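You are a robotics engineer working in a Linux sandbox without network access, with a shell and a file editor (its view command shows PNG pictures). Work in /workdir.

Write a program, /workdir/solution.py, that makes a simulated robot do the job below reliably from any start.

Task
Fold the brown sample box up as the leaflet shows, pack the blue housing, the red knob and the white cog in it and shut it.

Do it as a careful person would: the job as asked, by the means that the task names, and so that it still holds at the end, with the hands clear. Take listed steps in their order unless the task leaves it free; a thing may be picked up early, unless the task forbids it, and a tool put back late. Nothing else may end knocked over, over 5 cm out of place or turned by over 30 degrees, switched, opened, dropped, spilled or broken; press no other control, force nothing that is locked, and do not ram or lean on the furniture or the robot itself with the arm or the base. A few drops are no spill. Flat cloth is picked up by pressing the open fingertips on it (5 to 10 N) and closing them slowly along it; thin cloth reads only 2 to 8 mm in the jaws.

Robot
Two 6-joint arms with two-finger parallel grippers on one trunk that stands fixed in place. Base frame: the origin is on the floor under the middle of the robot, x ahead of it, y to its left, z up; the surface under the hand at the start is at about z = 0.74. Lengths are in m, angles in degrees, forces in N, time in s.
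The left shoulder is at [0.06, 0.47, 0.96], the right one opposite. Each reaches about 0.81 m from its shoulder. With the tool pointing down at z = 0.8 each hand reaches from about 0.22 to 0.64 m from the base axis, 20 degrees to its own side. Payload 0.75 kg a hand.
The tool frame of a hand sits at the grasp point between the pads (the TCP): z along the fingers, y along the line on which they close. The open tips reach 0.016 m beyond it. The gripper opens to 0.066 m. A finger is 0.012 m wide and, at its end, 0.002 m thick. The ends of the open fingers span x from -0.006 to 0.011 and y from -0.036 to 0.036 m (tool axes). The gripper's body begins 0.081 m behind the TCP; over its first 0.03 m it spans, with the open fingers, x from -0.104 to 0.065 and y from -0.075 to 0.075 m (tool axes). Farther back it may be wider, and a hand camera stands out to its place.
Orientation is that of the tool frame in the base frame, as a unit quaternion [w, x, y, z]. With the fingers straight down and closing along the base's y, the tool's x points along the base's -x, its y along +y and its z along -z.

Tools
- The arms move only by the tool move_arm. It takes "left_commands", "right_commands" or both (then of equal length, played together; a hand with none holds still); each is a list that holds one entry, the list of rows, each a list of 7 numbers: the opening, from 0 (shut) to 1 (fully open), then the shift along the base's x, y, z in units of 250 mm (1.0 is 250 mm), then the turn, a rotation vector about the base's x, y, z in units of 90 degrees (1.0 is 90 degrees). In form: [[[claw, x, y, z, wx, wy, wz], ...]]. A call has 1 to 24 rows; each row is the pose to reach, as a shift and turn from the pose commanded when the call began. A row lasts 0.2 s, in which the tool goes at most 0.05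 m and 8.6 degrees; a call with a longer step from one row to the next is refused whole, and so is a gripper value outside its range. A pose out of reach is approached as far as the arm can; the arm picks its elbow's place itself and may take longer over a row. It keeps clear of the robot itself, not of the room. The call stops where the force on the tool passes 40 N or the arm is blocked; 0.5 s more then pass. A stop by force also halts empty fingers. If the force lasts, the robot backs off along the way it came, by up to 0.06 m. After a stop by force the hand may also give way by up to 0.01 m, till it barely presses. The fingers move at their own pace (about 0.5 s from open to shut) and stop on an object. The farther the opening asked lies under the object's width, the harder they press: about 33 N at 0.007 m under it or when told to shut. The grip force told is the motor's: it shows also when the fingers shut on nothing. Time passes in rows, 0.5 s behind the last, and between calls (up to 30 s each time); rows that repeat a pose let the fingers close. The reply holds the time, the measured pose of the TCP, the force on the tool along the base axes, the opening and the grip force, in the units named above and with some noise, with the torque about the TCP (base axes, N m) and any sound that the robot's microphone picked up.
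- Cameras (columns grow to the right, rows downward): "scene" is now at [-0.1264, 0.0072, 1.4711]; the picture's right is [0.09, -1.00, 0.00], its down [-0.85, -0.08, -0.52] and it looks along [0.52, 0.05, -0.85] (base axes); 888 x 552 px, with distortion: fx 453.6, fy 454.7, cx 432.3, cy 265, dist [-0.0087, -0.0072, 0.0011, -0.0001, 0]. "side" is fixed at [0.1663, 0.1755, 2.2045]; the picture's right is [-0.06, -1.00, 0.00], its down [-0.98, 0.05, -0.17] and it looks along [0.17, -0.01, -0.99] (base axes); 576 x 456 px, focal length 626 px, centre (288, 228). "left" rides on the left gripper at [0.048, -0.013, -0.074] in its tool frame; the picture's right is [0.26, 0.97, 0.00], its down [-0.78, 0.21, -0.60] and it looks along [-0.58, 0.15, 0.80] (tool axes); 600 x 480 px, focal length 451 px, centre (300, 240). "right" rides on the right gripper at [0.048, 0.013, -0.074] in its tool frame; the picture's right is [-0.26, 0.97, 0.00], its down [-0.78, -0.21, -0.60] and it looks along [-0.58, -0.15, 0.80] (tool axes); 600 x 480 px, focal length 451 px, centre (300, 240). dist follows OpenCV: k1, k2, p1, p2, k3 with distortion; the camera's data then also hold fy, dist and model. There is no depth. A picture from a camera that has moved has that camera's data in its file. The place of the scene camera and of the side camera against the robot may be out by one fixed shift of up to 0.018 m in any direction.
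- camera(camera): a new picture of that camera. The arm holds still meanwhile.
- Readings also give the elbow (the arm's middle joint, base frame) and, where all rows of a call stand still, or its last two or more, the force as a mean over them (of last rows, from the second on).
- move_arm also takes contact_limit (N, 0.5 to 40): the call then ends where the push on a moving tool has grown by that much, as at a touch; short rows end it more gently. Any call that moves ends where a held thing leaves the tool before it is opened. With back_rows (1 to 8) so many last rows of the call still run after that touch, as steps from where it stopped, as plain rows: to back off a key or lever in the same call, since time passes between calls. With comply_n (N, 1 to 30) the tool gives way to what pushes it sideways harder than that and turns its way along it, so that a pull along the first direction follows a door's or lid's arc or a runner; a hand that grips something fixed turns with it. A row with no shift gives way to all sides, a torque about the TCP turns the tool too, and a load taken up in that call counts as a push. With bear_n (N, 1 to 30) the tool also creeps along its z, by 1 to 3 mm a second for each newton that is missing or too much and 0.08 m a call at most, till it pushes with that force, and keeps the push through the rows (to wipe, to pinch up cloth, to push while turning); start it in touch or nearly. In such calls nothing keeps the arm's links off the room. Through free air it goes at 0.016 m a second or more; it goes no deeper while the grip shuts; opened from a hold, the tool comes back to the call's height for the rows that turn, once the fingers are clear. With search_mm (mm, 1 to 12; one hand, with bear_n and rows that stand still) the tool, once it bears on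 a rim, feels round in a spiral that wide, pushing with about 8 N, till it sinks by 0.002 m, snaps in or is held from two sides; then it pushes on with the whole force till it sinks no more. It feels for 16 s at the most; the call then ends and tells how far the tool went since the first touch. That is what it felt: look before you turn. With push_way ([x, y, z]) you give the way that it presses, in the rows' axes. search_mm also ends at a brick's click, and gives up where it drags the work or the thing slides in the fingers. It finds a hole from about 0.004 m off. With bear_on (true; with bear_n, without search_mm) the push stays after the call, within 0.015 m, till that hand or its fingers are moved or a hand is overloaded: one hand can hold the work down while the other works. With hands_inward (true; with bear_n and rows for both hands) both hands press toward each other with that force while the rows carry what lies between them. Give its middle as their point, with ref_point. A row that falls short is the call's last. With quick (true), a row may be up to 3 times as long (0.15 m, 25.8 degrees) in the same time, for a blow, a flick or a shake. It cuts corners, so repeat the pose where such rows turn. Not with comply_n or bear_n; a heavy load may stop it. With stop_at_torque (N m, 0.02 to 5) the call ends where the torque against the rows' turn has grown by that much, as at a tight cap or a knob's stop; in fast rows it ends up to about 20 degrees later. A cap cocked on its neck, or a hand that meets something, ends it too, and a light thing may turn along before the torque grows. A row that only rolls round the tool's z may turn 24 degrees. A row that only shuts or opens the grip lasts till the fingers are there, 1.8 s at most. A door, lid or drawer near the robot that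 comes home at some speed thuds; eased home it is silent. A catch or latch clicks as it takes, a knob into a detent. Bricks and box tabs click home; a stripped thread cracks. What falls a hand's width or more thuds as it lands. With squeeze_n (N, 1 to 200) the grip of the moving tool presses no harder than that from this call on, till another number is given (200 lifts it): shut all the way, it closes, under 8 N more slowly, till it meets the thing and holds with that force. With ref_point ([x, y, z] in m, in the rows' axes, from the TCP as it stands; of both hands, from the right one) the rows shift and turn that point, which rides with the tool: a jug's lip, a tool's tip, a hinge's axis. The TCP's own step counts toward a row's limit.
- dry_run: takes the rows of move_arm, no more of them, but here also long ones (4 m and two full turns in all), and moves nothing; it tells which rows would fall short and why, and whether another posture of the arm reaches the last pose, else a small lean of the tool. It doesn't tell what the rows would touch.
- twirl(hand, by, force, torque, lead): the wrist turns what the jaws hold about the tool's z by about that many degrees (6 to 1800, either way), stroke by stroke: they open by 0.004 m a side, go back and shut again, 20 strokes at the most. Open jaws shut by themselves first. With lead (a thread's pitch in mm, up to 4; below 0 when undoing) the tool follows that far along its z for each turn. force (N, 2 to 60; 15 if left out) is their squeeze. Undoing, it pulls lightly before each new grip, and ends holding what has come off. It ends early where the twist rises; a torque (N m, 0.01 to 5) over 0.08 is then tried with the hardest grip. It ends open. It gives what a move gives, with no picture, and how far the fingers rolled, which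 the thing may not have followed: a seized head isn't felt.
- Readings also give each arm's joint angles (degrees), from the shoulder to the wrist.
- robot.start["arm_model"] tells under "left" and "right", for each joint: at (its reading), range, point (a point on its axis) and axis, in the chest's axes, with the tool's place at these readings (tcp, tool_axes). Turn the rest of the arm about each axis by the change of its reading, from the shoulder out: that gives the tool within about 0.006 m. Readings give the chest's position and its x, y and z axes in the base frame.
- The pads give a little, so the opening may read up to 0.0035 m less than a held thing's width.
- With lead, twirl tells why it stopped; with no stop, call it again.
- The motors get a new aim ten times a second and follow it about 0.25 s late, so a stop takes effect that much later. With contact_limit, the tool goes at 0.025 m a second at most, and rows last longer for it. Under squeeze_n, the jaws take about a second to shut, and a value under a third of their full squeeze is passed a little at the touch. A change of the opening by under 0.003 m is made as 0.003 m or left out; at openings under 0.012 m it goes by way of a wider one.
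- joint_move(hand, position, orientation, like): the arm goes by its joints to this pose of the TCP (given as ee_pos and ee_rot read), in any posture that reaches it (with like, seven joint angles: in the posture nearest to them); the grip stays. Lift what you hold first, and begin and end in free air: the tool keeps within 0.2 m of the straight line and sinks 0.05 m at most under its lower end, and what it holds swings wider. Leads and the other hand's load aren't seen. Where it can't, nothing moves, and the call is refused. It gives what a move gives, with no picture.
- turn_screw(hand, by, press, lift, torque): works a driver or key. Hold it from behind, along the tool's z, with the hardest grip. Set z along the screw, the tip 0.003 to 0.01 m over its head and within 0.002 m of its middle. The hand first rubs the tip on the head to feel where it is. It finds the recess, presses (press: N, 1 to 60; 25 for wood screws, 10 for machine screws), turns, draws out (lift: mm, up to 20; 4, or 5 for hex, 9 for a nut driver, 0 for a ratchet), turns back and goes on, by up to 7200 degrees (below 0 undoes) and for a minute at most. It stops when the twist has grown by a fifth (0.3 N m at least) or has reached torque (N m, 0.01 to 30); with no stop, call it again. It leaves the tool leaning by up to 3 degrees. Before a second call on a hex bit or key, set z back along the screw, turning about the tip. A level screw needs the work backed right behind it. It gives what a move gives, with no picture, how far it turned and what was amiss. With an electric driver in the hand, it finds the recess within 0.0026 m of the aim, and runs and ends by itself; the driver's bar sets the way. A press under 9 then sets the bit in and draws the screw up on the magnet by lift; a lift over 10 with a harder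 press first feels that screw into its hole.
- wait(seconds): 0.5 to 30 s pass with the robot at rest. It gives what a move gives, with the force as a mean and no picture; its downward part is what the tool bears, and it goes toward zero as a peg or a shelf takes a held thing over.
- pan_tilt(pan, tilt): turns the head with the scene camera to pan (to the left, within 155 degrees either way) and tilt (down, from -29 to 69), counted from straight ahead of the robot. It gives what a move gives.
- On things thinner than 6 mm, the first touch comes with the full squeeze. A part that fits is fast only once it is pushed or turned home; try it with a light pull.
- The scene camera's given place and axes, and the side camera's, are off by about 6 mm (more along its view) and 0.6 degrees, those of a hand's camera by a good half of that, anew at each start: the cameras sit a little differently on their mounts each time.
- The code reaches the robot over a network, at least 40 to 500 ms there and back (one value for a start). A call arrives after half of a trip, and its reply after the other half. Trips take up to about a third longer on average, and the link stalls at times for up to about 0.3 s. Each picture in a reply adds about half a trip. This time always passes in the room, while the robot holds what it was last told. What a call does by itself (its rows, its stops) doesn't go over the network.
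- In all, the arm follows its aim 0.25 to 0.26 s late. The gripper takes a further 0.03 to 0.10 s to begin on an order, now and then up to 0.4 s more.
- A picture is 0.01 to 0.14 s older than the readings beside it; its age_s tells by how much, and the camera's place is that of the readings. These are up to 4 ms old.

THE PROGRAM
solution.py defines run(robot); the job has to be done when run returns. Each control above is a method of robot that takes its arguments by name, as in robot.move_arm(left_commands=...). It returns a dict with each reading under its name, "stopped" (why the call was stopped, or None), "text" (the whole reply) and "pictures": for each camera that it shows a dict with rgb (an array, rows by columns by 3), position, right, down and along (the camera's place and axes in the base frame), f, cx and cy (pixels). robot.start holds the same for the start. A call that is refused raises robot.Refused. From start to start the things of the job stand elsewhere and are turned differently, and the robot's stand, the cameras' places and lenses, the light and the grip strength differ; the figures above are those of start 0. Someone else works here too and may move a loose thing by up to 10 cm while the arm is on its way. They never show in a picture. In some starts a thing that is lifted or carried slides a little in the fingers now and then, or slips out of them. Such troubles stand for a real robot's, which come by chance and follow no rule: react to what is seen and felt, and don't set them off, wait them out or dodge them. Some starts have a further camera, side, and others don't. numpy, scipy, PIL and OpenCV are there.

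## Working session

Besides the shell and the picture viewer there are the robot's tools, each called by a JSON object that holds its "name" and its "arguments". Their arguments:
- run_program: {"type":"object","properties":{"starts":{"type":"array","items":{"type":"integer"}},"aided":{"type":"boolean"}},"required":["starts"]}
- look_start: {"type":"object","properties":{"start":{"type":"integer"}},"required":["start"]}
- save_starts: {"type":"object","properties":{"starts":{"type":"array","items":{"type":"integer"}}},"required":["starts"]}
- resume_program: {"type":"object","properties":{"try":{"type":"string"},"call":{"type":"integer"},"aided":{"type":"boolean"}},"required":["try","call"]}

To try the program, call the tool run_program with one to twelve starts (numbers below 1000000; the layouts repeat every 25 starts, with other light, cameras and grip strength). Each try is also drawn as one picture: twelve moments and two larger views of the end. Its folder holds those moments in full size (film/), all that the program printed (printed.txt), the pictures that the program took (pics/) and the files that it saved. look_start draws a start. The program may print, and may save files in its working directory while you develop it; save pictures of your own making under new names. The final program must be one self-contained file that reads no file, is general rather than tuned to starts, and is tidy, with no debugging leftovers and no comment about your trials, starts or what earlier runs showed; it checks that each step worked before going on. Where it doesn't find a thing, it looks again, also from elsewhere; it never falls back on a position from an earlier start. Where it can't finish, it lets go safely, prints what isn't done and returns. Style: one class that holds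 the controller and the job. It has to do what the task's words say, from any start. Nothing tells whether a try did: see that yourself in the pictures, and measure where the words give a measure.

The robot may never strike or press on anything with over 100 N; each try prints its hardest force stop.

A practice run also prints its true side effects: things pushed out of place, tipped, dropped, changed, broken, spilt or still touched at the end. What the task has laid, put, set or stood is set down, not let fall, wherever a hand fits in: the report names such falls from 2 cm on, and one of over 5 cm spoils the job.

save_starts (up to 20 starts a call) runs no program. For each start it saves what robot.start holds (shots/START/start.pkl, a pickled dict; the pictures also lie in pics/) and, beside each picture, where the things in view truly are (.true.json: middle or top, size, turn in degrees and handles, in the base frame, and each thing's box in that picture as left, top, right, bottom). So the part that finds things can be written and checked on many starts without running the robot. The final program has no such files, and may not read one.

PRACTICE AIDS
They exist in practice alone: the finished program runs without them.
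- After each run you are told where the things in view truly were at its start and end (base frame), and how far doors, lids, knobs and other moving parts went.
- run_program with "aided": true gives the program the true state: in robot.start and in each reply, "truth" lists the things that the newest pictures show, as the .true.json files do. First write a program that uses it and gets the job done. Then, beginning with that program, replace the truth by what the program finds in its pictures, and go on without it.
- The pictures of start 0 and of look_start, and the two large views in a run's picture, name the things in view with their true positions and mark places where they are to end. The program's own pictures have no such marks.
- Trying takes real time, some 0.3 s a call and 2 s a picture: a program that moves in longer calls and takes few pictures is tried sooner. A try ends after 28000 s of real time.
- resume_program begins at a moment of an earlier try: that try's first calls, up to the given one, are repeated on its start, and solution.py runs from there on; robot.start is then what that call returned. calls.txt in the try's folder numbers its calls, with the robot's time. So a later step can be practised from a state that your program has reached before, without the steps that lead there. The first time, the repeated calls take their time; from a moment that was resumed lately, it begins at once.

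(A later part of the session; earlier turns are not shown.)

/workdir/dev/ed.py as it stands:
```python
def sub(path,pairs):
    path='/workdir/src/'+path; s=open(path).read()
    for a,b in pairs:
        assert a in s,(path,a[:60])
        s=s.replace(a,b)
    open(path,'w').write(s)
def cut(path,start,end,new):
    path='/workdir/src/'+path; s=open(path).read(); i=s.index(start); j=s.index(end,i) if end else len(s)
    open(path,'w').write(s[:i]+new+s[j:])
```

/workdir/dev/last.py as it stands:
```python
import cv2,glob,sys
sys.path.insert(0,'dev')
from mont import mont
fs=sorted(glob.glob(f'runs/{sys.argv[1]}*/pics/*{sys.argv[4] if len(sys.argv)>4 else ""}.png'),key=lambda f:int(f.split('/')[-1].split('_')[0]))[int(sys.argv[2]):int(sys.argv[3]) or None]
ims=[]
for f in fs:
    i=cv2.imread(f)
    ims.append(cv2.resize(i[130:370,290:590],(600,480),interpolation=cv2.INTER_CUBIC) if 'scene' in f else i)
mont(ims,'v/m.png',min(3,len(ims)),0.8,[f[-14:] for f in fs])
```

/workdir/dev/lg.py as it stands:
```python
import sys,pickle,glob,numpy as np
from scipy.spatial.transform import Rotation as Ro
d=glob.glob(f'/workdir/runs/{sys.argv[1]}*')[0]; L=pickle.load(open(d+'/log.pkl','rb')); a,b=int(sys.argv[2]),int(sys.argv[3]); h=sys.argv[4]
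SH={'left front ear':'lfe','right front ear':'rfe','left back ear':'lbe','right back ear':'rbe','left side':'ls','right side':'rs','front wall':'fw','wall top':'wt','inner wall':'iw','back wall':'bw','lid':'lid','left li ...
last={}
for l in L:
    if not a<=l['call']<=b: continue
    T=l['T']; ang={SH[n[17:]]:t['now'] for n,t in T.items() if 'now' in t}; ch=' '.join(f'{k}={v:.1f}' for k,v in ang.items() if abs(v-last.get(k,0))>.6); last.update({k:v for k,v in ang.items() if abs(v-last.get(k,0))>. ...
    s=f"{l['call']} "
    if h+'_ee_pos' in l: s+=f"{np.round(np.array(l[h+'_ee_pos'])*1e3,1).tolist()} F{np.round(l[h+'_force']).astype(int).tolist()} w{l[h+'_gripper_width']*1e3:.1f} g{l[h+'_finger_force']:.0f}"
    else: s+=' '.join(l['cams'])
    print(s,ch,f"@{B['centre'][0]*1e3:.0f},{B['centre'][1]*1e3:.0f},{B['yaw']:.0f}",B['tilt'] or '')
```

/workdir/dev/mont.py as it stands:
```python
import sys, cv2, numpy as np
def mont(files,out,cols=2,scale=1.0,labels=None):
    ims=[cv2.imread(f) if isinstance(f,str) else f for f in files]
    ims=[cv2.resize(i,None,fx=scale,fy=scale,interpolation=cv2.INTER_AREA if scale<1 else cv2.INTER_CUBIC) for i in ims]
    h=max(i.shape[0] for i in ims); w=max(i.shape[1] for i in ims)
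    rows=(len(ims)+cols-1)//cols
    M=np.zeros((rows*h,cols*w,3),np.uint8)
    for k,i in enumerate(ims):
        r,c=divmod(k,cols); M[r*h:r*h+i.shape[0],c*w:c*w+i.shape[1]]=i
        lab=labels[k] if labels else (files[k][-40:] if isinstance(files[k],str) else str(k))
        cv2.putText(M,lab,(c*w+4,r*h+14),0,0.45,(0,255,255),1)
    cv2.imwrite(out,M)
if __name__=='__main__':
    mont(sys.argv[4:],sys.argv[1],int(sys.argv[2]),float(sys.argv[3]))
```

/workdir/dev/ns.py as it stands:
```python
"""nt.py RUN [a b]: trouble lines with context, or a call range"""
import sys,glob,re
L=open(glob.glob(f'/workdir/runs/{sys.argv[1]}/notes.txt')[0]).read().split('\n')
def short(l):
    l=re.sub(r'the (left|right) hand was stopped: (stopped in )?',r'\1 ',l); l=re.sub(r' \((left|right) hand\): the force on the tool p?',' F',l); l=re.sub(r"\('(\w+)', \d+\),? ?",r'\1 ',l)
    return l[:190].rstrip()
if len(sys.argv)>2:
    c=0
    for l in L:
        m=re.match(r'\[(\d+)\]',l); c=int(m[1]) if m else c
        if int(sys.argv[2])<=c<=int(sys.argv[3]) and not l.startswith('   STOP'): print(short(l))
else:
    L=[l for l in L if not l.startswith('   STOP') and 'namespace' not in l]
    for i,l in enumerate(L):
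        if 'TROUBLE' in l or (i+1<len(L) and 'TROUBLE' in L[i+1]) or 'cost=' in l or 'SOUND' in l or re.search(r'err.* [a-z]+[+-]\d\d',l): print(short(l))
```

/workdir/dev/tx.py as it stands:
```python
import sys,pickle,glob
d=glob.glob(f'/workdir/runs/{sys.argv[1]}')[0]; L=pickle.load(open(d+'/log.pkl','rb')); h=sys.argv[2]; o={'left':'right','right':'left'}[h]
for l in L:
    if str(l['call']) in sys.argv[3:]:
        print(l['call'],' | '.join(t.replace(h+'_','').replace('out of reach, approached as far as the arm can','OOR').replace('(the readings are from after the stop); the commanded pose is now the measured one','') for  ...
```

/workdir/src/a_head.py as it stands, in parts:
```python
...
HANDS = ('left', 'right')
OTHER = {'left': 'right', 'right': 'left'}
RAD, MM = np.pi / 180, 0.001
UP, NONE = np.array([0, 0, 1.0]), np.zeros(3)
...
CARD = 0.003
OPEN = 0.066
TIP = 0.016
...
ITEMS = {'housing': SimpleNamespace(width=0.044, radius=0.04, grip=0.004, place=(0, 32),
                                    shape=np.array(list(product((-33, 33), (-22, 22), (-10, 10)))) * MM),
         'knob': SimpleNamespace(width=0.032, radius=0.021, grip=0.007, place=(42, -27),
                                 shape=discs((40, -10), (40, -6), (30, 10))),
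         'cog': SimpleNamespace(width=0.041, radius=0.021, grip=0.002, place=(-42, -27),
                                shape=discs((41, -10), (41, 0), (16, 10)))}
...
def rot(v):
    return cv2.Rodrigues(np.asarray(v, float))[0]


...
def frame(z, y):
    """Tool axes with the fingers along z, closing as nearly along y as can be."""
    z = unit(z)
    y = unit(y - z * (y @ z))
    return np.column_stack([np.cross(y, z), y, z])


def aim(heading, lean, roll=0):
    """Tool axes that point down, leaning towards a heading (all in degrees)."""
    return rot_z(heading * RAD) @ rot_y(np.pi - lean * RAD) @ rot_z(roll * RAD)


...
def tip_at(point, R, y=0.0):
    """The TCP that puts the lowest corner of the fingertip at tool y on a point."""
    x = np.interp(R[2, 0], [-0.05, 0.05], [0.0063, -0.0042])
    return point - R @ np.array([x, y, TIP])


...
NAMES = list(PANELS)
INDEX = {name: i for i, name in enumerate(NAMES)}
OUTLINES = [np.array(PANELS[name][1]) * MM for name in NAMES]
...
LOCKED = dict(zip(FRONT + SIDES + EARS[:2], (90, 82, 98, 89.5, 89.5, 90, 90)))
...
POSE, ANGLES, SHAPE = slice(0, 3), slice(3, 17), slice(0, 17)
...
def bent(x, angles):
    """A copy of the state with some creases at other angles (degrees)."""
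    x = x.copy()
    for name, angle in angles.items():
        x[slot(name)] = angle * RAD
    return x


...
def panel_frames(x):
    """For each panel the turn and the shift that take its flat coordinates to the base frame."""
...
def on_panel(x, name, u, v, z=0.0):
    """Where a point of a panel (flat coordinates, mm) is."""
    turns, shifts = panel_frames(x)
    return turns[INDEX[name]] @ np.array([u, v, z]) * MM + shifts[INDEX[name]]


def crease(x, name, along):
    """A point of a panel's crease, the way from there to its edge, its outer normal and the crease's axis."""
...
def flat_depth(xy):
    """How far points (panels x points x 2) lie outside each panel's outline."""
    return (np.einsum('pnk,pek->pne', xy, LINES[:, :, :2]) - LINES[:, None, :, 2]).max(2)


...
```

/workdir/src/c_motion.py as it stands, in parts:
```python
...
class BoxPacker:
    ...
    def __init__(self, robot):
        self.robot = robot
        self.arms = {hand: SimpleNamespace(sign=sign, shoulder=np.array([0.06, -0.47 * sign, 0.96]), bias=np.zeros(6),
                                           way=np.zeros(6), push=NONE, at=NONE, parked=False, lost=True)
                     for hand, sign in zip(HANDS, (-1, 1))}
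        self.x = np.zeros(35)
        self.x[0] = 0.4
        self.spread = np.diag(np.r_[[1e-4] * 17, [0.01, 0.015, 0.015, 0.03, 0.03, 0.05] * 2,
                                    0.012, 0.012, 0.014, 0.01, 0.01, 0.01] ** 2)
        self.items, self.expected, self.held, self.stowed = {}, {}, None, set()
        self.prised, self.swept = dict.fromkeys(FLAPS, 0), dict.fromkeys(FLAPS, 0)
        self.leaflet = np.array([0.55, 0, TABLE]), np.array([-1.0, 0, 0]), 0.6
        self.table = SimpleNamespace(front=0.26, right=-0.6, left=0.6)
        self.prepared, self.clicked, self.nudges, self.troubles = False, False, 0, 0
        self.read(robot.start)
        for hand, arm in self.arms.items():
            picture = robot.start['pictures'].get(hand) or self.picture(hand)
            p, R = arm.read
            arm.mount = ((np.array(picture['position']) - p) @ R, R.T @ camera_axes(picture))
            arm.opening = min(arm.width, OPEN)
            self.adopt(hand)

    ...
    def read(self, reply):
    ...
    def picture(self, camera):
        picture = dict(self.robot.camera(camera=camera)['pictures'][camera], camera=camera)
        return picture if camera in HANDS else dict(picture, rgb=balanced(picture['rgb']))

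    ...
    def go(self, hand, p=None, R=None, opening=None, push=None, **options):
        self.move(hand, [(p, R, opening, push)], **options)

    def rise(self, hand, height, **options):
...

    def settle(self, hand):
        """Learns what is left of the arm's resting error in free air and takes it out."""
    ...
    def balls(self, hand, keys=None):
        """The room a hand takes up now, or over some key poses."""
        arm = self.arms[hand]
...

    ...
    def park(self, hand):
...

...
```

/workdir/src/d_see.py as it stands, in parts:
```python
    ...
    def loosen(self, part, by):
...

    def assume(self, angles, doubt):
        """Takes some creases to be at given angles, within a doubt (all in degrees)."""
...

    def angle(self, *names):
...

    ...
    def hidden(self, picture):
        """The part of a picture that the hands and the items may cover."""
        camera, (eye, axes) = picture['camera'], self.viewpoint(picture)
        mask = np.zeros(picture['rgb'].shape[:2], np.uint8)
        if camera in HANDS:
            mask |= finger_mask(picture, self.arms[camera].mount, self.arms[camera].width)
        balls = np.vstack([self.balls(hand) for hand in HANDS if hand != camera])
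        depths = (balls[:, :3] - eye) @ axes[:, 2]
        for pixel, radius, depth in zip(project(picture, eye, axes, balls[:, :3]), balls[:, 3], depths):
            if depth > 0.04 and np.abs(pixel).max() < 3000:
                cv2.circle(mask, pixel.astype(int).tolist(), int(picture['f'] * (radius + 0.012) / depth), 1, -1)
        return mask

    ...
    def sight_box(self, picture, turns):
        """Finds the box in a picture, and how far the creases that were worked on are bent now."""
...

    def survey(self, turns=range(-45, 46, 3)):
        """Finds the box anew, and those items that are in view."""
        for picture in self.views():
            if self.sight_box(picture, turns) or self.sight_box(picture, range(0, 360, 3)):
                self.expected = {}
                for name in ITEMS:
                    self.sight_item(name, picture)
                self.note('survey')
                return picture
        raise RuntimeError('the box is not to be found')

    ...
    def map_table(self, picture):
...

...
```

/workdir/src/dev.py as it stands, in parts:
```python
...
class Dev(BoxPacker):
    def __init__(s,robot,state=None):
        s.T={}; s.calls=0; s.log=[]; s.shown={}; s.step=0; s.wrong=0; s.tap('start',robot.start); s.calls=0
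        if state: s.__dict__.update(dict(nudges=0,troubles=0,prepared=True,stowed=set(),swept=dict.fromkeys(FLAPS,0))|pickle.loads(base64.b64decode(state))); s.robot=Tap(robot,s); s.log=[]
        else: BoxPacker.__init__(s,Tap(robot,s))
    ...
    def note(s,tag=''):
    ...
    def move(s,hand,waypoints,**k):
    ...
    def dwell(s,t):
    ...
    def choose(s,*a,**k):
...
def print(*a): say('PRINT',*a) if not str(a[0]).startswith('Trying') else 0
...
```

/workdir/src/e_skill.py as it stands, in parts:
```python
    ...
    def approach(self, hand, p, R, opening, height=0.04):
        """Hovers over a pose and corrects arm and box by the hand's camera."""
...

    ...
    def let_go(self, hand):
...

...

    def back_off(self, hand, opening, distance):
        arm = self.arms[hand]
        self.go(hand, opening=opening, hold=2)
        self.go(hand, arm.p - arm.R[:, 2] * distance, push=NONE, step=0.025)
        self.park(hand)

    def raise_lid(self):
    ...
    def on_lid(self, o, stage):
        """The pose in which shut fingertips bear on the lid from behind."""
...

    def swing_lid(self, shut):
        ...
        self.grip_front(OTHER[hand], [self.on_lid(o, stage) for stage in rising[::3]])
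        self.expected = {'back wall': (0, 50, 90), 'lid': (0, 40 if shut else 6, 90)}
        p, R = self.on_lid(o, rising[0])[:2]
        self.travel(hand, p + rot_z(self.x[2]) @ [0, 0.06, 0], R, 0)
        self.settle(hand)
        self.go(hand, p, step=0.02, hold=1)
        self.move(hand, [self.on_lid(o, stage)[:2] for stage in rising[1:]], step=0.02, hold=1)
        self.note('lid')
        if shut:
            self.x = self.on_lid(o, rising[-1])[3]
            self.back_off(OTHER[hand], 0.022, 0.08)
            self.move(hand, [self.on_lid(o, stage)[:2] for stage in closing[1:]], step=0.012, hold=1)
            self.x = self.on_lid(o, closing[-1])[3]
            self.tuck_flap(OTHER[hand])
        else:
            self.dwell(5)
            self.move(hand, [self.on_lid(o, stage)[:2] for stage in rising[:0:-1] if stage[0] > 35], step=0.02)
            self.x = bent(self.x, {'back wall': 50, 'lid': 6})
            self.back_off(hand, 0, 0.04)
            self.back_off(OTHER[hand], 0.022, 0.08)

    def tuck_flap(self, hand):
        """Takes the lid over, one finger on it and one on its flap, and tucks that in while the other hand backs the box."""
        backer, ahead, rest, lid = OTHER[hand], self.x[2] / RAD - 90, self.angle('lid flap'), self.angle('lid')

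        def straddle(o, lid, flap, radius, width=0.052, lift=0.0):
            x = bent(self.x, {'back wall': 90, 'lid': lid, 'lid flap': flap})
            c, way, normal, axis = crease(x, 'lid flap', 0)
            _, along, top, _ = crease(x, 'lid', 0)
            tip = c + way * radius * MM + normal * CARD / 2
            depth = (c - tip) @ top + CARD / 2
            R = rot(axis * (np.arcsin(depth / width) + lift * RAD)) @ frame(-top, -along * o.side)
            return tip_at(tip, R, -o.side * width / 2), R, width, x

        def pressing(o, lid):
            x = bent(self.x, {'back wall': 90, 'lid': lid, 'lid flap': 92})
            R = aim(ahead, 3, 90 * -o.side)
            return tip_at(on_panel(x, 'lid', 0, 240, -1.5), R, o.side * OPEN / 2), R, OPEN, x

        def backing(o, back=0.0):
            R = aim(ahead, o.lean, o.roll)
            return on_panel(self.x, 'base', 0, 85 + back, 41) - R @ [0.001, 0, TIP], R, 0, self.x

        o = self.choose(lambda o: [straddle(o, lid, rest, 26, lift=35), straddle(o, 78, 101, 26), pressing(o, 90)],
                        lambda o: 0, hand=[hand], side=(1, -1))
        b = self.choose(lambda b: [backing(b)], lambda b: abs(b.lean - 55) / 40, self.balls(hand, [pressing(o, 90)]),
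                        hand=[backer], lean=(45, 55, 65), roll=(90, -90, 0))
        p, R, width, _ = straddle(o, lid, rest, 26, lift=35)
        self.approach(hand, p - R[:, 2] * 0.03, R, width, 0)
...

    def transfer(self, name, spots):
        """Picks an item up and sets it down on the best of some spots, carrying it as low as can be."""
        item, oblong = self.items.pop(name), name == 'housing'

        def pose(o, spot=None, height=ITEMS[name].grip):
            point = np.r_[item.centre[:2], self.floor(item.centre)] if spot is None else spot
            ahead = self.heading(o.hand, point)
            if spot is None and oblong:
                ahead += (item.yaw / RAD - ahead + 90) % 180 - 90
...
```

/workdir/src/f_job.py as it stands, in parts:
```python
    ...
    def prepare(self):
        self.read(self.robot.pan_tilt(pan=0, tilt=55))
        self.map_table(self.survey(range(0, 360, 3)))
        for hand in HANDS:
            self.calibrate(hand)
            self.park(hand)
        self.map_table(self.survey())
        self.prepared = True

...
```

View /workdir/v/m.png

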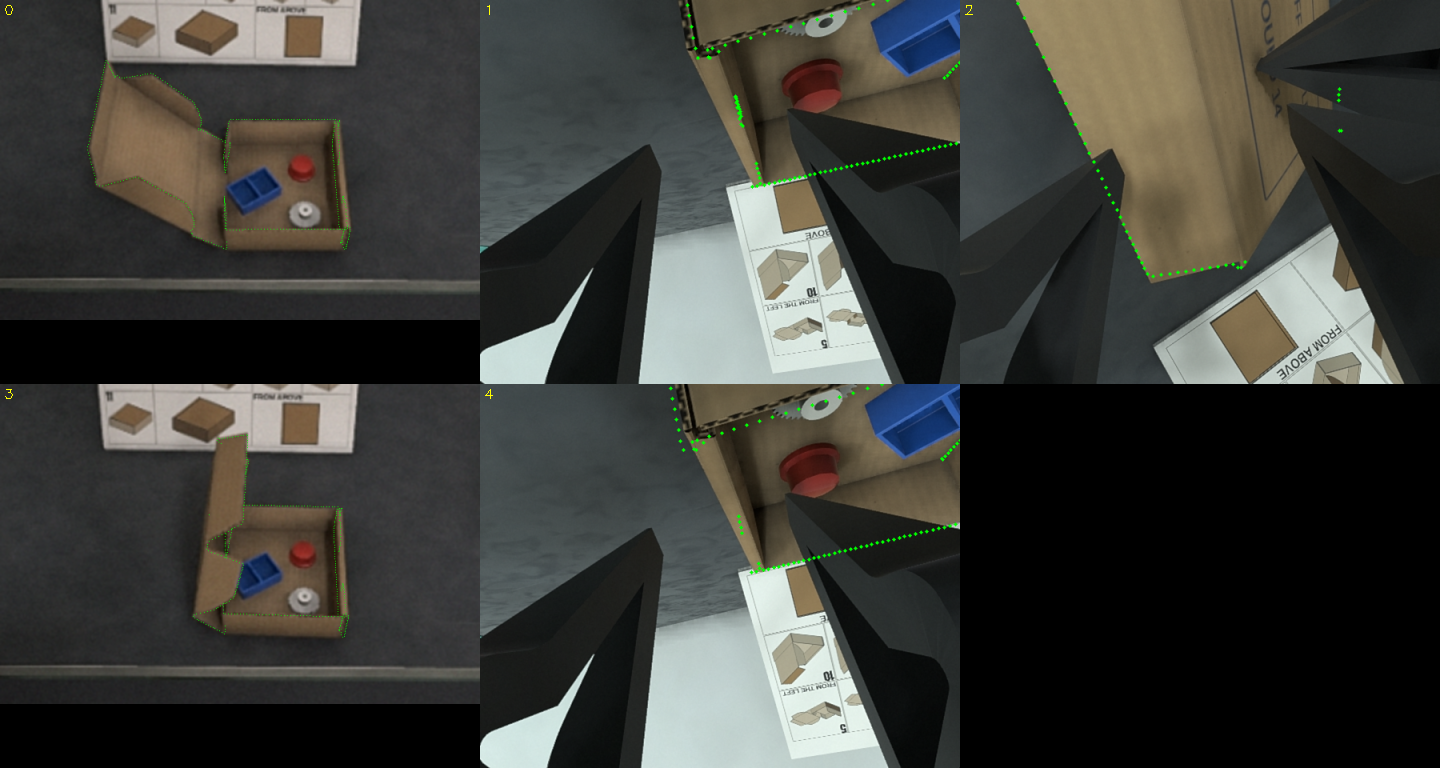

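```bash
cd /workdir && python3 - <<'E'
exec(open('/workdir/dev/ed.py').read())
sub('d_see.py',[("""        balls = np.vstack([self.balls(hand) for hand in HANDS if hand != camera])
""","""        balls = np.vstack([self.balls(hand) for hand in HANDS if hand != camera]
                          + [[*item.centre, item.radius - 0.009] for item in self.items.values()])
"""),
("""            if self.sight_box(picture, turns) or self.sight_box(picture, range(0, 360, 3)):
""","""            if self.sight_box(picture, range(-45, 46, 3) if self.located else range(0, 360, 3)):
"""),
("def survey(self, turns=range(-45, 46, 3)):","def survey(self):"),
("""                self.expected = {}
                for name in ITEMS:
                    self.sight_item""","""                self.expected, self.located = {}, True
                for name in ITEMS:
                    self.sight_item""")])
sub('c_motion.py',[("self.prepared, self.clicked, self.nudges, self.troubles = False, False, 0, 0","self.located, self.prepared, self.clicked, self.nudges, self.troubles = False, False, False, 0, 0")])
sub('f_job.py',[("self.map_table(self.survey(range(0, 360, 3)))","self.map_table(self.survey())")])
sub('dev.py',[("prepared=True,stowed","prepared=True,located=True,stowed")])
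cut('e_skill.py',"        if shut:\n            self.x = self.on_lid(o, rising[-1])[3]","    def transfer(",'''        if shut:
            self.assume({'back wall': 90, 'lid': rising[-1][1] - 3}, 3)
            self.back_off(OTHER[hand], 0.022, 0.08, False)
            self.sight_front(OTHER[hand])
            self.move(hand, [self.on_lid(o, stage)[:2] for stage in closing[1:]], step=0.012, hold=1)
            self.assume({'lid': closing[-1][1] - 3, 'lid flap': self.angle('lid flap')}, 4)
            self.tuck_flap(OTHER[hand])
        else:
            self.dwell(5)
            self.move(hand, [self.on_lid(o, stage)[:2] for stage in rising[:0:-1] if stage[0] > 35], step=0.02)
            self.x = bent(self.x, {'back wall': 50, 'lid': 6})
            self.back_off(hand, 0, 0.04)
            self.back_off(OTHER[hand], 0.022, 0.08)

    def sight_front(self, hand):
        """Looks at the front wall from before it."""
        p = on_panel(self.x, 'base', 0, -170, 85)
        R = min((aim(self.x[2] / RAD - 90, 20, roll) for roll in (90, -90)), key=partial(strain, self.arms[hand], p))
        self.loosen(POSE, [0.004, 0.004, 0.03])
        self.approach(hand, p, R, OPEN, 0)

    def tuck_flap(self, hand):
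        """Takes the lid over, one finger on it and one on its flap, and tucks that in while the other hand backs the box."""
        backer, ahead, rest, lid = OTHER[hand], self.x[2] / RAD - 90, self.angle('lid flap'), self.angle('lid')

        def straddle(o, lid, flap, radius, width=0.052, lift=0.0):
            x = bent(self.x, {'back wall': 90, 'lid': lid, 'lid flap': flap})
            c, way, normal, axis = crease(x, 'lid flap', 0)
            _, along, top, _ = crease(x, 'lid', 0)
            tip = c + way * radius * MM + normal * CARD / 2
            depth = (c - tip) @ top + CARD / 2
            R = rot(axis * (np.arcsin(depth / width) + lift * RAD)) @ frame(-top, -along * o.side)
            return tip_at(tip, R, -o.side * width / 2), R, width, x

        def pressing(o, lid):
            x = bent(self.x, {'back wall': 90, 'lid': lid, 'lid flap': 92})
            R = aim(ahead, 3, 90 * -o.side)
            return tip_at(on_panel(x, 'lid', 0, 240, -1.5), R, o.side * OPEN / 2), R, OPEN, x

        def backing(o, back=0.0):
            R = aim(ahead, o.lean, o.roll)
            return on_panel(self.x, 'base', 0, 85 + back, 41) - R @ [0.001, 0, TIP], R, 0, self.x

        o = self.choose(lambda o: [straddle(o, lid, rest, 26, lift=35), straddle(o, 78, 101, 26), pressing(o, 90)],
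                        lambda o: 0, hand=[hand], side=(1, -1))
        b = self.choose(lambda b: [backing(b)], lambda b: abs(b.lean - 55) / 40, self.balls(hand, [pressing(o, 90)]),
                        hand=[backer], lean=(45, 55, 65), roll=(90, -90, 0))
        p, R, width, _ = straddle(o, lid, rest, 26, lift=35)
        self.approach(hand, p - R[:, 2] * 0.03, R, width, 0)
        rest, lid = self.angle('lid flap'), self.angle('back wall', 'lid') - 90
        p, R = straddle(o, lid, rest, 26, lift=35)[:2]
        self.go(hand, p + UP * 0.007, R, step=0.015, hold=1)
        self.settle(hand)
        self.go(hand, *straddle(o, lid + 2, rest + 5, 26, lift=30)[:3], step=0.004, hold=1)
        self.rise(backer, 0.03, step=0.01)
        self.approach(backer, *backing(b, 30)[:3], 0)
        self.go(backer, *backing(b, 8)[:3], step=0.012, hold=1)
        self.settle(backer)
        self.go(backer, *backing(b)[:3], step=0.004, hold=1)
        self.note('backed')
        self.go(hand, *straddle(o, lid + 2, rest + 5, 26)[:3], hold=1)
        for lid, flap, radius in (67, 80, 28), (67, 96, 30), (68, 112, 31), (74, 110, 31), (79, 103, 25), (83, 96, 17), (86, 92, 10):
            p, R, _, x = straddle(o, lid, flap, radius)
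            self.go(hand, p, R, None, -crease(x, 'lid flap', 0)[2] * 2, step=0.005, hold=1)
            self.note('tuck')
            flap in (80, 96) and (self.picture(hand), self.picture('scene'))  # dev
        self.go(hand, *pressing(o, 87)[:3], -UP * 2, step=0.005, hold=2)
        self.note('eased')
        self.go(hand, *pressing(o, 90)[:3], -UP * 5, step=0.005, hold=2)
        self.x = bent(pressing(o, 90)[3], {'lid flap': 88})
        self.expected = {'back wall': (41, 50, 90), 'lid': (23, 50, 96), 'lid flap': (28, 55, 95)}
        self.dwell(5)
        self.let_go(hand)
        self.note('free')
        self.back_off(backer, 0, 0.04)
        self.park(hand)

''')
sub('e_skill.py',[("""    def back_off(self, hand, opening, distance):
        arm = self.arms[hand]
        self.go(hand, opening=opening, hold=2)
        self.go(hand, arm.p - arm.R[:, 2] * distance, push=NONE, step=0.025)
        self.park(hand)
""","""    def back_off(self, hand, opening, distance, park=True):
        arm = self.arms[hand]
        self.go(hand, opening=opening, hold=2)
        self.go(hand, arm.p - arm.R[:, 2] * distance, push=NONE, step=0.025)
        if park:
            self.park(hand)
""")])
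E
V=1 TRIES=2 python3 build.py 99 068_start1 15
```

```text
runs/068_start1/state_15.pkl call 663
```

```bash
cd /workdir && sed -n '705,720p' runs/068_start1/calls.txt | cut -c1-150; head -3 runs/068_start1/calls.txt | cut -c1-200
```

```text
705 1347.5 s move_arm
706 1351.3 s move_arm
707 1355.0 s move_arm
708 1355.0 s camera
709 1361.1 s move_arm
710 1362.1 s move_arm
711 1363.1 s move_arm
712 1363.1 s camera
713 1365.0 s move_arm
714 1365.9 s move_arm
715 1366.9 s move_arm
716 1369.7 s move_arm
717 1374.5 s move_arm
718 1375.5 s move_arm
719 1376.5 s move_arm
720 1377.9 s move_arm
1 1.2 s pan_tilt
2 5.0 s move_arm
3 5.9 s joint_move
```

{"name": "resume_program", "arguments": {"try": "068_start1", "call": 663, "aided": true}}

```text
start 1: the program ran to its end; ended at 1428 s after 93 calls; force stops 1, the hardest at 40 N; side effects: none; picture: runs/069_start1/film.png
truly, at the start (base frame, m): brown sample box middle [0.462, -0.085, 0.741], turned -2.0 degrees; blue housing middle [0.407, 0.352, 0.75], turned -175.0 degrees; brown sample box inside top [0.462, -0.084, 0.743], turned -2.0 degrees; red knob middle [0.304, -0.275, 0.75], turned 104.0 degrees; white cog middle [0.641, -0.3, 0.75], turned 158.0 degrees; brown sample box left back ear middle [0.348, 0.027, 0.741], turned to 0.0 degrees (shut 90.0, open 0.0); brown sample box left lid wing middle [0.363, 0.134, 0.741], turned to 0.0 degrees (shut 90.0, open 0.0); brown sample box back wall middle [0.466, 0.023, 0.741], turned to -0.0 degrees (shut 90.0, open 0.0); brown sample box lid middle [0.471, 0.126, 0.741], turned to 0.0 degrees (shut 90.0, open 0.0); brown sample box left side middle [0.344, -0.08, 0.741], turned to 0.0 degrees (shut 90.0, open 0.0); brown sample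 box inner wall middle [0.455, -0.253, 0.741], turned to -0.0 degrees (shut 90.0, open 0.0); brown sample box wall top middle [0.456, -0.223, 0.741], turned to -0.0 degrees (shut 90.0, open 0.0); brown sample box left front ear middle [0.34, -0.188, 0.741], turned to -0.0 degrees (shut 90.0, open 0.0); brown sample box front wall middle [0.458, -0.193, 0.741], turned to -0.0 degrees (shut 90.0, open 0.0); brown sample box lid flap middle [0.475, 0.224, 0.741], turned to 0.0 degrees (shut 90.0, open 0.0); brown sample box right lid wing middle [0.578, 0.125, 0.741], turned to 0.0 degrees (shut 90.0, open 0.0)
truly, at the end (base frame, m): brown sample box middle [0.375, -0.033, 0.741], turned 0.0 degrees; blue housing middle [0.373, 0.008, 0.753], turned 122.0 degrees; brown sample box inside top [0.375, -0.031, 0.743], turned 0.0 degrees; red knob middle [0.417, -0.063, 0.753], turned 114.0 degrees; white cog middle [0.334, -0.064, 0.753], turned -123.0 degrees; spacer tube middle [0.325, -0.757, 0.828], turned -90.0 degrees; trimmed frame middle [0.517, -0.726, 0.815], turned 179.0 degrees; brown sample box wall top middle [0.375, -0.112, 0.795], turned to 77.2 degrees (shut 90.0, open 0.0); spacer tube middle [0.325, -0.817, 0.828], turned -90.0 degrees; brown sample box front wall middle [0.375, -0.115, 0.768], turned to 89.6 degrees (shut 90.0, open 0.0); brown sample box inner wall middle [0.375, -0.108, 0.77], turned to 101.8 degrees (shut 90.0, open 0.0); peg board middle [0.325, -0.787, 0.76], turned -90.0 degrees; brown sample box lid middle [0.376, 0.062, 0.857], turned to 53.5 degrees (shut 90.0, open 0.0); brown sample box lid flap middle [0.376, 0.037, 0.952], turned to -0.4 degrees (shut 90.0, open 0.0); trimmed frame middle [0.501, -0.794, 0.815], turned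 -1.0 degrees; brown sample box left lid wing middle [0.288, 0.042, 0.855], turned to 88.0 degrees (shut 90.0, open 0.0)
truly, parts that move: brown sample box left back ear turns from 90 (shut) to 0 (open) degrees: 0 at the start, 0 to 100.7 on the way, 86.3 at the end; brown sample box left lid wing turns from 90 (shut) to 0 (open) degrees: 0 at the start, 0 to 92.3 on the way, 88 at the end; brown sample box back wall turns from 90 (shut) to 0 (open) degrees: -0 at the start, -0 to 90.5 on the way, 51.3 at the end; brown sample box lid turns from 90 (shut) to 0 (open) degrees: 0 at the start, -0.5 to 88.5 on the way, 53.5 at the end; brown sample box left side turns from 90 (shut) to 0 (open) degrees: 0 at the start, 0 to 90.2 on the way, 88.8 at the end; brown sample box inner wall turns from 90 (shut) to 0 (open) degrees: -0 at the start, -0 to 102.7 on the way, 101.8 at the end; brown sample box wall top turns from 90 (shut) to 0 (open) degrees: -0 at the start, -0 to 80 on the way, 77.2 at the end; brown sample box left front ear turns from 90 (shut) to 0 (open) degrees: -0 at the start, -0 to 89.8 on the way, 89.6 at the end
```

```bash
cd /workdir; python3 dev/ns.py 069_start1 660 790; python3 dev/last.py 069_start1 0 0; ls runs/069_start1/pics | grep png | tr '\n' ' '
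```

```text
[667] look r:e-0,1,0 F2,10,-6 w41 @376,-35,0 err 5,3,0.1  w0.01
[670] clamped r:e1,1,-0 F-2,-8,4 w9 @376,-34,0
[675] lid l:e7,3,5 F-7,13,6 w0 r:e2,0,-0 F-0,0,3 w9 wt=78 iw=102 bw=84 lid=49 fl=20 rbe=89 @380,-36,-2
[681] look l:e1,-1,3 F-5,9,4 w0 r:e1,-3,-0 F9,6,-5 w66 bw=88 lid=46 fl=60 lbe=90 @380,-36,-2 err 1,4,2.1 wt+4 fl-20 rbe-6 w0.00
    tuck_flap right side=1 cost=0.0571
    tuck_flap left lean=55 roll=-90 cost=0.0532
[686] look l:e1,-1,4 F-8,10,4 w0 r:e-1,-1,1 F9,9,-1 w52 lid=69 fl=-5 @383,-27,-1 err -3,-2,0.8 wt+4 lid-7 fl+45 rbe-6 w0.06
[695] look l:e1,-0,-0 F8,-4,-10 w0 r:e-3,3,-2 F0,1,5 w52 fl=2 @383,-27,-1 err -3,-2,0.8 wt+4 lid-8 fl+39 rbe-6 w0.02
[699] backed l:e2,3,-1 F-6,7,5 w0 r:e-3,2,-2 F1,0,4 w52 bw=90 @383,-27,-1
[701] tuck l:e1,2,-1 F-6,6,6 w0 r:e-6,6,-0 F11,11,-2 w52 lid=76 @383,-28,-2
[704] tuck l:e1,2,-1 F-6,5,6 w0 r:e-6,6,-0 F9,11,-3 w52 @383,-28,-2
[707] tuck l:e1,2,-1 F-6,6,5 w0 r:e-5,7,1 F-6,-8,3 w52 lid=78 @383,-28,-2
[708] tuck l:e1,2,-1 F-6,6,5 w0 r:e-8,8,1 F9,11,-4 w52 lid=84 @383,-28,-1
[709] tuck l:e1,2,-0 F-5,6,5 w0 r:e-8,7,-0 F-6,-6,3 w52 lid=88 @383,-28,-1
[710] tuck l:e1,2,-0 F-6,5,6 w0 r:e-8,9,1 F-8,-9,2 w52 @383,-28,-1
[713] tuck l:e1,2,-1 F-6,6,5 w0 r:e-7,9,2 F-7,-8,2 w52 @383,-28,-1
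[714] eased l:e0,1,-1 F-5,5,5 w0 r:e-6,4,-2 F-8,-11,2 w66 lid=86 @382,-29,-1
[715] peak l:e0,1,-1 F-5,6,5 w0 r:e-6,4,-1 F4,6,12 w66 lid=88 fl=-4 @382,-29,-1
[717] free l:e0,1,-1 F-6,5,6 w0 r:e-5,6,-1 F1,3,-7 w66 lid=73 fl=-2 @382,-30,-1
[722] survey lid=52 fl=-0 @382,-30,-1 err 5,2,0.0 wt+4 bw-42 fl+30 lbe-5 rbe-6 w0.02
    swing_lid left turn=0 roll=0 cost=0.126
    grip_front right alon=-55 side=-1 heig=0.032 lean=-40 cost=1.66
[726] look r:e-0,-1,-0 F2,8,-6 w40 bw=49 lbe=87 rbe=87 @382,-30,-1 err 5,2,0.4 wt+4 fl+30 w0.03
[730] clamped r:e1,2,0 F-2,-5,4 w9 @382,-30,-1
[733] TROUBLE  row 11 (left):  40 N  <swing_lid> l:e0,0,0 F7,-5,-0 w0 r:e0,0,0 F-1,0,3 w10 bw=64 lid=59 lbe=100 lw=88 @416,-58,-13 t2
[744] survey bw=52 lid=54 lbe=86 @416,-61,-12 err 5,-0,2.9 wt+5 lid+5 fl+33 lw+5 rbe-5 w0.07
    slide_box right right side alon=-40 side=1 lean=-15 shar=1 flex=0 cost=0.75
[747] look r:e-0,-0,-1 F-11,-7,3 w39 @416,-61,-12 err 4,-0,2.8 wt+5 lid+5 fl+33 lw+5 rbe-5 w0.01
[751] clamped r:e-1,-1,-1 F14,9,-0 w2 @413,-65,-9
   item housing scene None [0.37 0.01 0.75]
[756] survey @375,-33,0 err 5,3,0.6 wt+5 lid+4 fl+35 lw+10 rw-7 w0.07
PRINT stop tries step 15

718_scene.png 722_right.png 736_right.png 741_right.png 750_left.png 757_right.png 758_scene.png 760_right.png 761_scene.png 766_right.png 767_scene.png 777_scene.png 781_right.png 799_scene.png 802_right.png 811_scene.png 
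```

```bash
cd /workdir && python3 dev/last.py 069_start1 1 7; python3 dev/lg.py 069_start1 668 690 right
```

```text
668 [320.7, -113.2, 793.6] F[-4, -6, 5] w40.8 g0 lbe=86.5 lw=92.2 bw=41.8 lid=5.9 ls=89.6 iw=100.1 wt=79.0 lfe=89.6 fw=89.6 fl=41.6 rw=101.9 rfe=89.6 rs=89.8 rbe=86.4 @376,-35,0 
669 [322.8, -113.6, 793.7] F[-3, -8, 4] w40.8 g0  @376,-35,0 
670 [323.7, -113.5, 793.7] F[-2, -8, 4] w8.6 g24 bw=40.8 iw=101.2 @376,-34,0 
671 [323.7, -113.5, 793.7] F[-2, -8, 4] w8.6 g24  @376,-34,0 
672 [323.7, -113.5, 793.7] F[-2, -9, 4] w8.6 g24  @376,-34,0 
673 [323.7, -113.5, 793.7] F[-3, -8, 4] w8.6 g24  @376,-34,0 
674 [323.7, -113.5, 793.7] F[-3, -7, 5] w8.6 g24  @376,-34,0 
675 [324.9, -114.5, 793.6] F[0, 0, 3] w8.6 g24 bw=84.4 lid=48.8 fl=20.1 rbe=89.3 @380,-36,-2 
676 [324.9, -114.5, 793.6] F[-1, -3, 2] w21.6 g0 wt=78.0 @380,-36,-2 
677 [273.1, -114.7, 854.6] F[3, 10, -7] w21.6 g0 bw=90.1 lid=43.3 fl=35.1 @380,-36,-2 
678 [380.7, -209.1, 830.0] F[0, 0, 5] w65.5 g0 lbe=89.5 bw=88.4 lid=45.7 fl=63.6 @380,-36,-2 
679 [381.2, -210.4, 828.6] F[8, 6, -5] w65.5 g0 fl=62.6 @380,-36,-2 
680 [380.4, -210.2, 829.9] F[9, 6, -5] w65.5 g0 fl=60.0 @380,-36,-2 
681 right  @380,-36,-2 
682 [380.9, -212.7, 831.0] F[6, 2, -4] w65.5 g0 lw=91.0 bw=85.4 lid=71.2 fl=-31.5 @383,-27,-1 
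683 [374.2, -111.9, 912.7] F[1, 0, 5] w51.8 g0 bw=87.6 lid=69.0 fl=-4.8 @383,-27,-1 
684 [378.4, -113.4, 912.7] F[-2, -3, 2] w51.8 g0  @383,-27,-1 
685 [376.2, -115.4, 912.5] F[9, 9, -1] w51.8 g0  @383,-27,-1 
686 right  @383,-27,-1 
687 [376.7, -95.4, 899.8] F[-8, -9, 1] w51.8 g0  @383,-27,-1 
688 [378.8, -94.8, 899.2] F[-8, -10, 2] w51.8 g0  @383,-27,-1 
689 [376.2, -95.0, 897.5] F[-2, -5, 3] w51.8 g0  @383,-27,-1 
690 [374.8, -94.8, 881.8] F[1, 0, 5] w51.8 g0 bw=88.9 lid=70.3 fl=1.7 @383,-27,-1 
```

View /workdir/v/m.png

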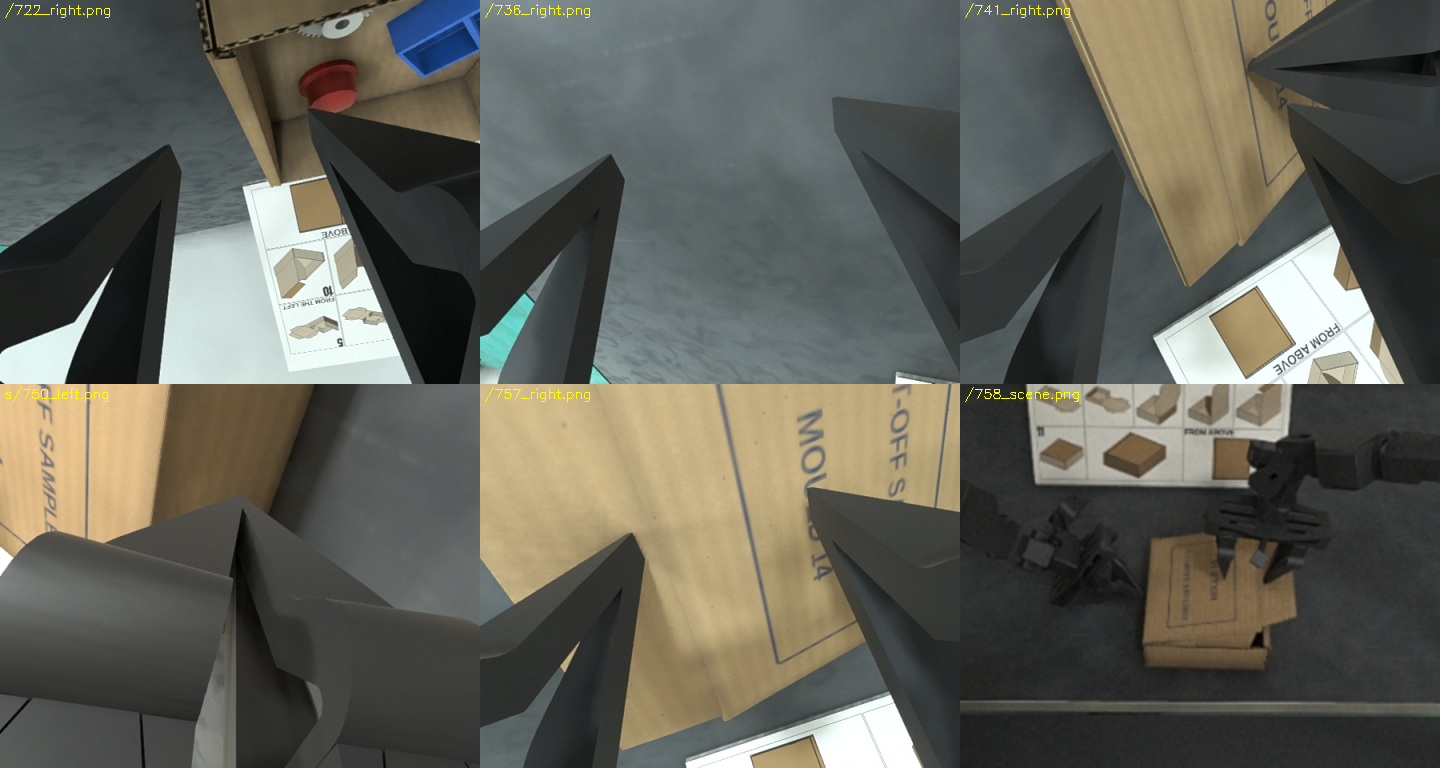

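```bash
cd /workdir && python3 dev/lg.py 069_start1 727 736 left; python3 dev/tx.py 069_start1 left 731 732 733 | cut -c1-500; sed -n '728,735p' runs/069_start1/calls.txt
```

```text
727 [304.9, 447.0, 987.4] F[9, -1, 2] w0.0 g24 lbe=86.8 lw=91.0 bw=48.6 lid=51.6 ls=89.6 iw=101.0 wt=78.0 lfe=89.6 fw=89.6 rw=101.7 rfe=89.6 rs=89.8 rbe=87.0 @382,-30,-1 
728 [304.9, 447.0, 987.4] F[9, -2, 2] w0.0 g24  @382,-30,-1 
729 [304.9, 447.0, 987.4] F[9, -2, 1] w0.0 g24  @382,-30,-1 
730 [304.9, 447.0, 987.4] F[10, -1, 0] w0.0 g24 iw=102.4 @382,-30,-1 
731 [392.5, 162.0, 922.5] F[-8, 4, 1] w0.0 g24  @382,-30,-1 
732 [392.1, 102.2, 922.6] F[-7, 6, 3] w0.0 g24  @382,-30,-1 
733 [432.9, -16.3, 918.5] F[7, -6, 0] w0.0 g0 lbe=99.6 lw=88.3 bw=64.3 lid=58.8 ls=88.8 @416,-58,-13 2
734 [435.2, -14.1, 918.4] F[7, -4, -1] w0.0 g0 lbe=100.7 fw=90.2 @414,-58,-11 2
735 [434.5, -14.7, 918.4] F[7, -5, -2] w0.0 g0 lbe=100.0 iw=101.8 wt=77.2 fw=89.6 @416,-61,-12 
736 [434.5, -14.7, 918.4] F[7, -5, -1] w0.0 g0 rbe=93.7 @416,-61,-12 
731 ee_pos: [0.3925, 0.162, 0.9225] | force: [-8.0, 3.5, 1.3] | joint angles: [23.3, 15.2, 0.0, 116.7, 76.1, 51.3, -118.7]
732 ee_pos: [0.3921, 0.1022, 0.9226] | force: [-7.4, 5.5, 2.6] | joint angles: [31.5, 19.1, 0.0, 110.1, 77.7, 45.8, -113.0]
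733 ee_pos: [0.4329, -0.0163, 0.9185] | force: [6.7, -5.5, -0.4] | joint angles: [42.3, 34.0, 0.0, 84.1, 67.4, 36.1, -91.9] | stopped in row 11 (left hand): the force on the tool passed its limit at 40 N 
728 1373.8 s move_arm
729 1374.8 s move_arm
730 1377.5 s move_arm
731 1382.4 s move_arm
732 1383.8 s move_arm
733 1386.5 s move_arm
734 1387.3 s move_arm
735 1388.6 s move_arm
```

```bash
cd /workdir && cat > dev/t_jam.py <<'E'
exec(open('/workdir/dev/data.py').read())
x=np.zeros(35); x=bent(x,{**LOCKED,'left back ear':88,'right back ear':88,'left lid wing':92,'right lid wing':100})
o=OUTLINES[INDEX['left lid wing']]
pts=np.vstack([np.linspace(a,b,30) for a,b in zip(o,np.roll(o,-1,0))])
for bw in range(40,91,5):
    row=[]
    for lid in range(30,91,5):
        y=bent(x,{'back wall':bw,'lid':lid}); R,t=panel_frames(y); i=INDEX['left lid wing']
        P=np.c_[pts,np.zeros(len(pts))]@R[i].T+t[i]; k=INDEX['left back ear']
        loc=(P-t[k])@R[k]; d=flat_depth(np.broadcast_to(loc[:,:2],(len(NAMES),len(P),2)))[k]
        near=np.abs(loc[:,2])<.0015
        row.append(d[near].min()*1e3 if near.any() else 99)
    print(bw,' '.join(f'{v:4.0f}' for v in row))
print('  ',' '.join(f'{v:4.0f}' for v in range(30,91,5)))
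E
python3 dev/t_jam.py
```

```text
40   99   99   99   99   32   22   14    7    2   -3   -6   -6   -6
45   99   99   42   29   20   14    8    3   -1   -5   -6   -6   -6
50   99   37   26   19   13    8    4    0   -3   -6   -6   -6   -6
55   31   23   18   13    8    4    1   -2   -5   -6   -6   -6   -6
60   20   15   11    8    4    1   -1   -4   -6   -6   -6   -6   -6
65   13   10    7    5    2    0   -2   -4   -6   -6   -6   -6   -6
70    9    7    5    3    1   -1   -2   -4   -6   -6   -6   -6   -6
75    6    5    3    2    0   -1   -3   -4   -5   -5   -5   -5   -5
80    5    4    2    1   -0   -1   -2   -4   -5   -5   -5   -5   -5
85    5    4    3    2    2    1   -0   -1   -2   -3   -5   -5   -5
90    5    5    4    4    4    3    3    3    3    2    2    1    1
     30   35   40   45   50   55   60   65   70   75   80   85   90
```

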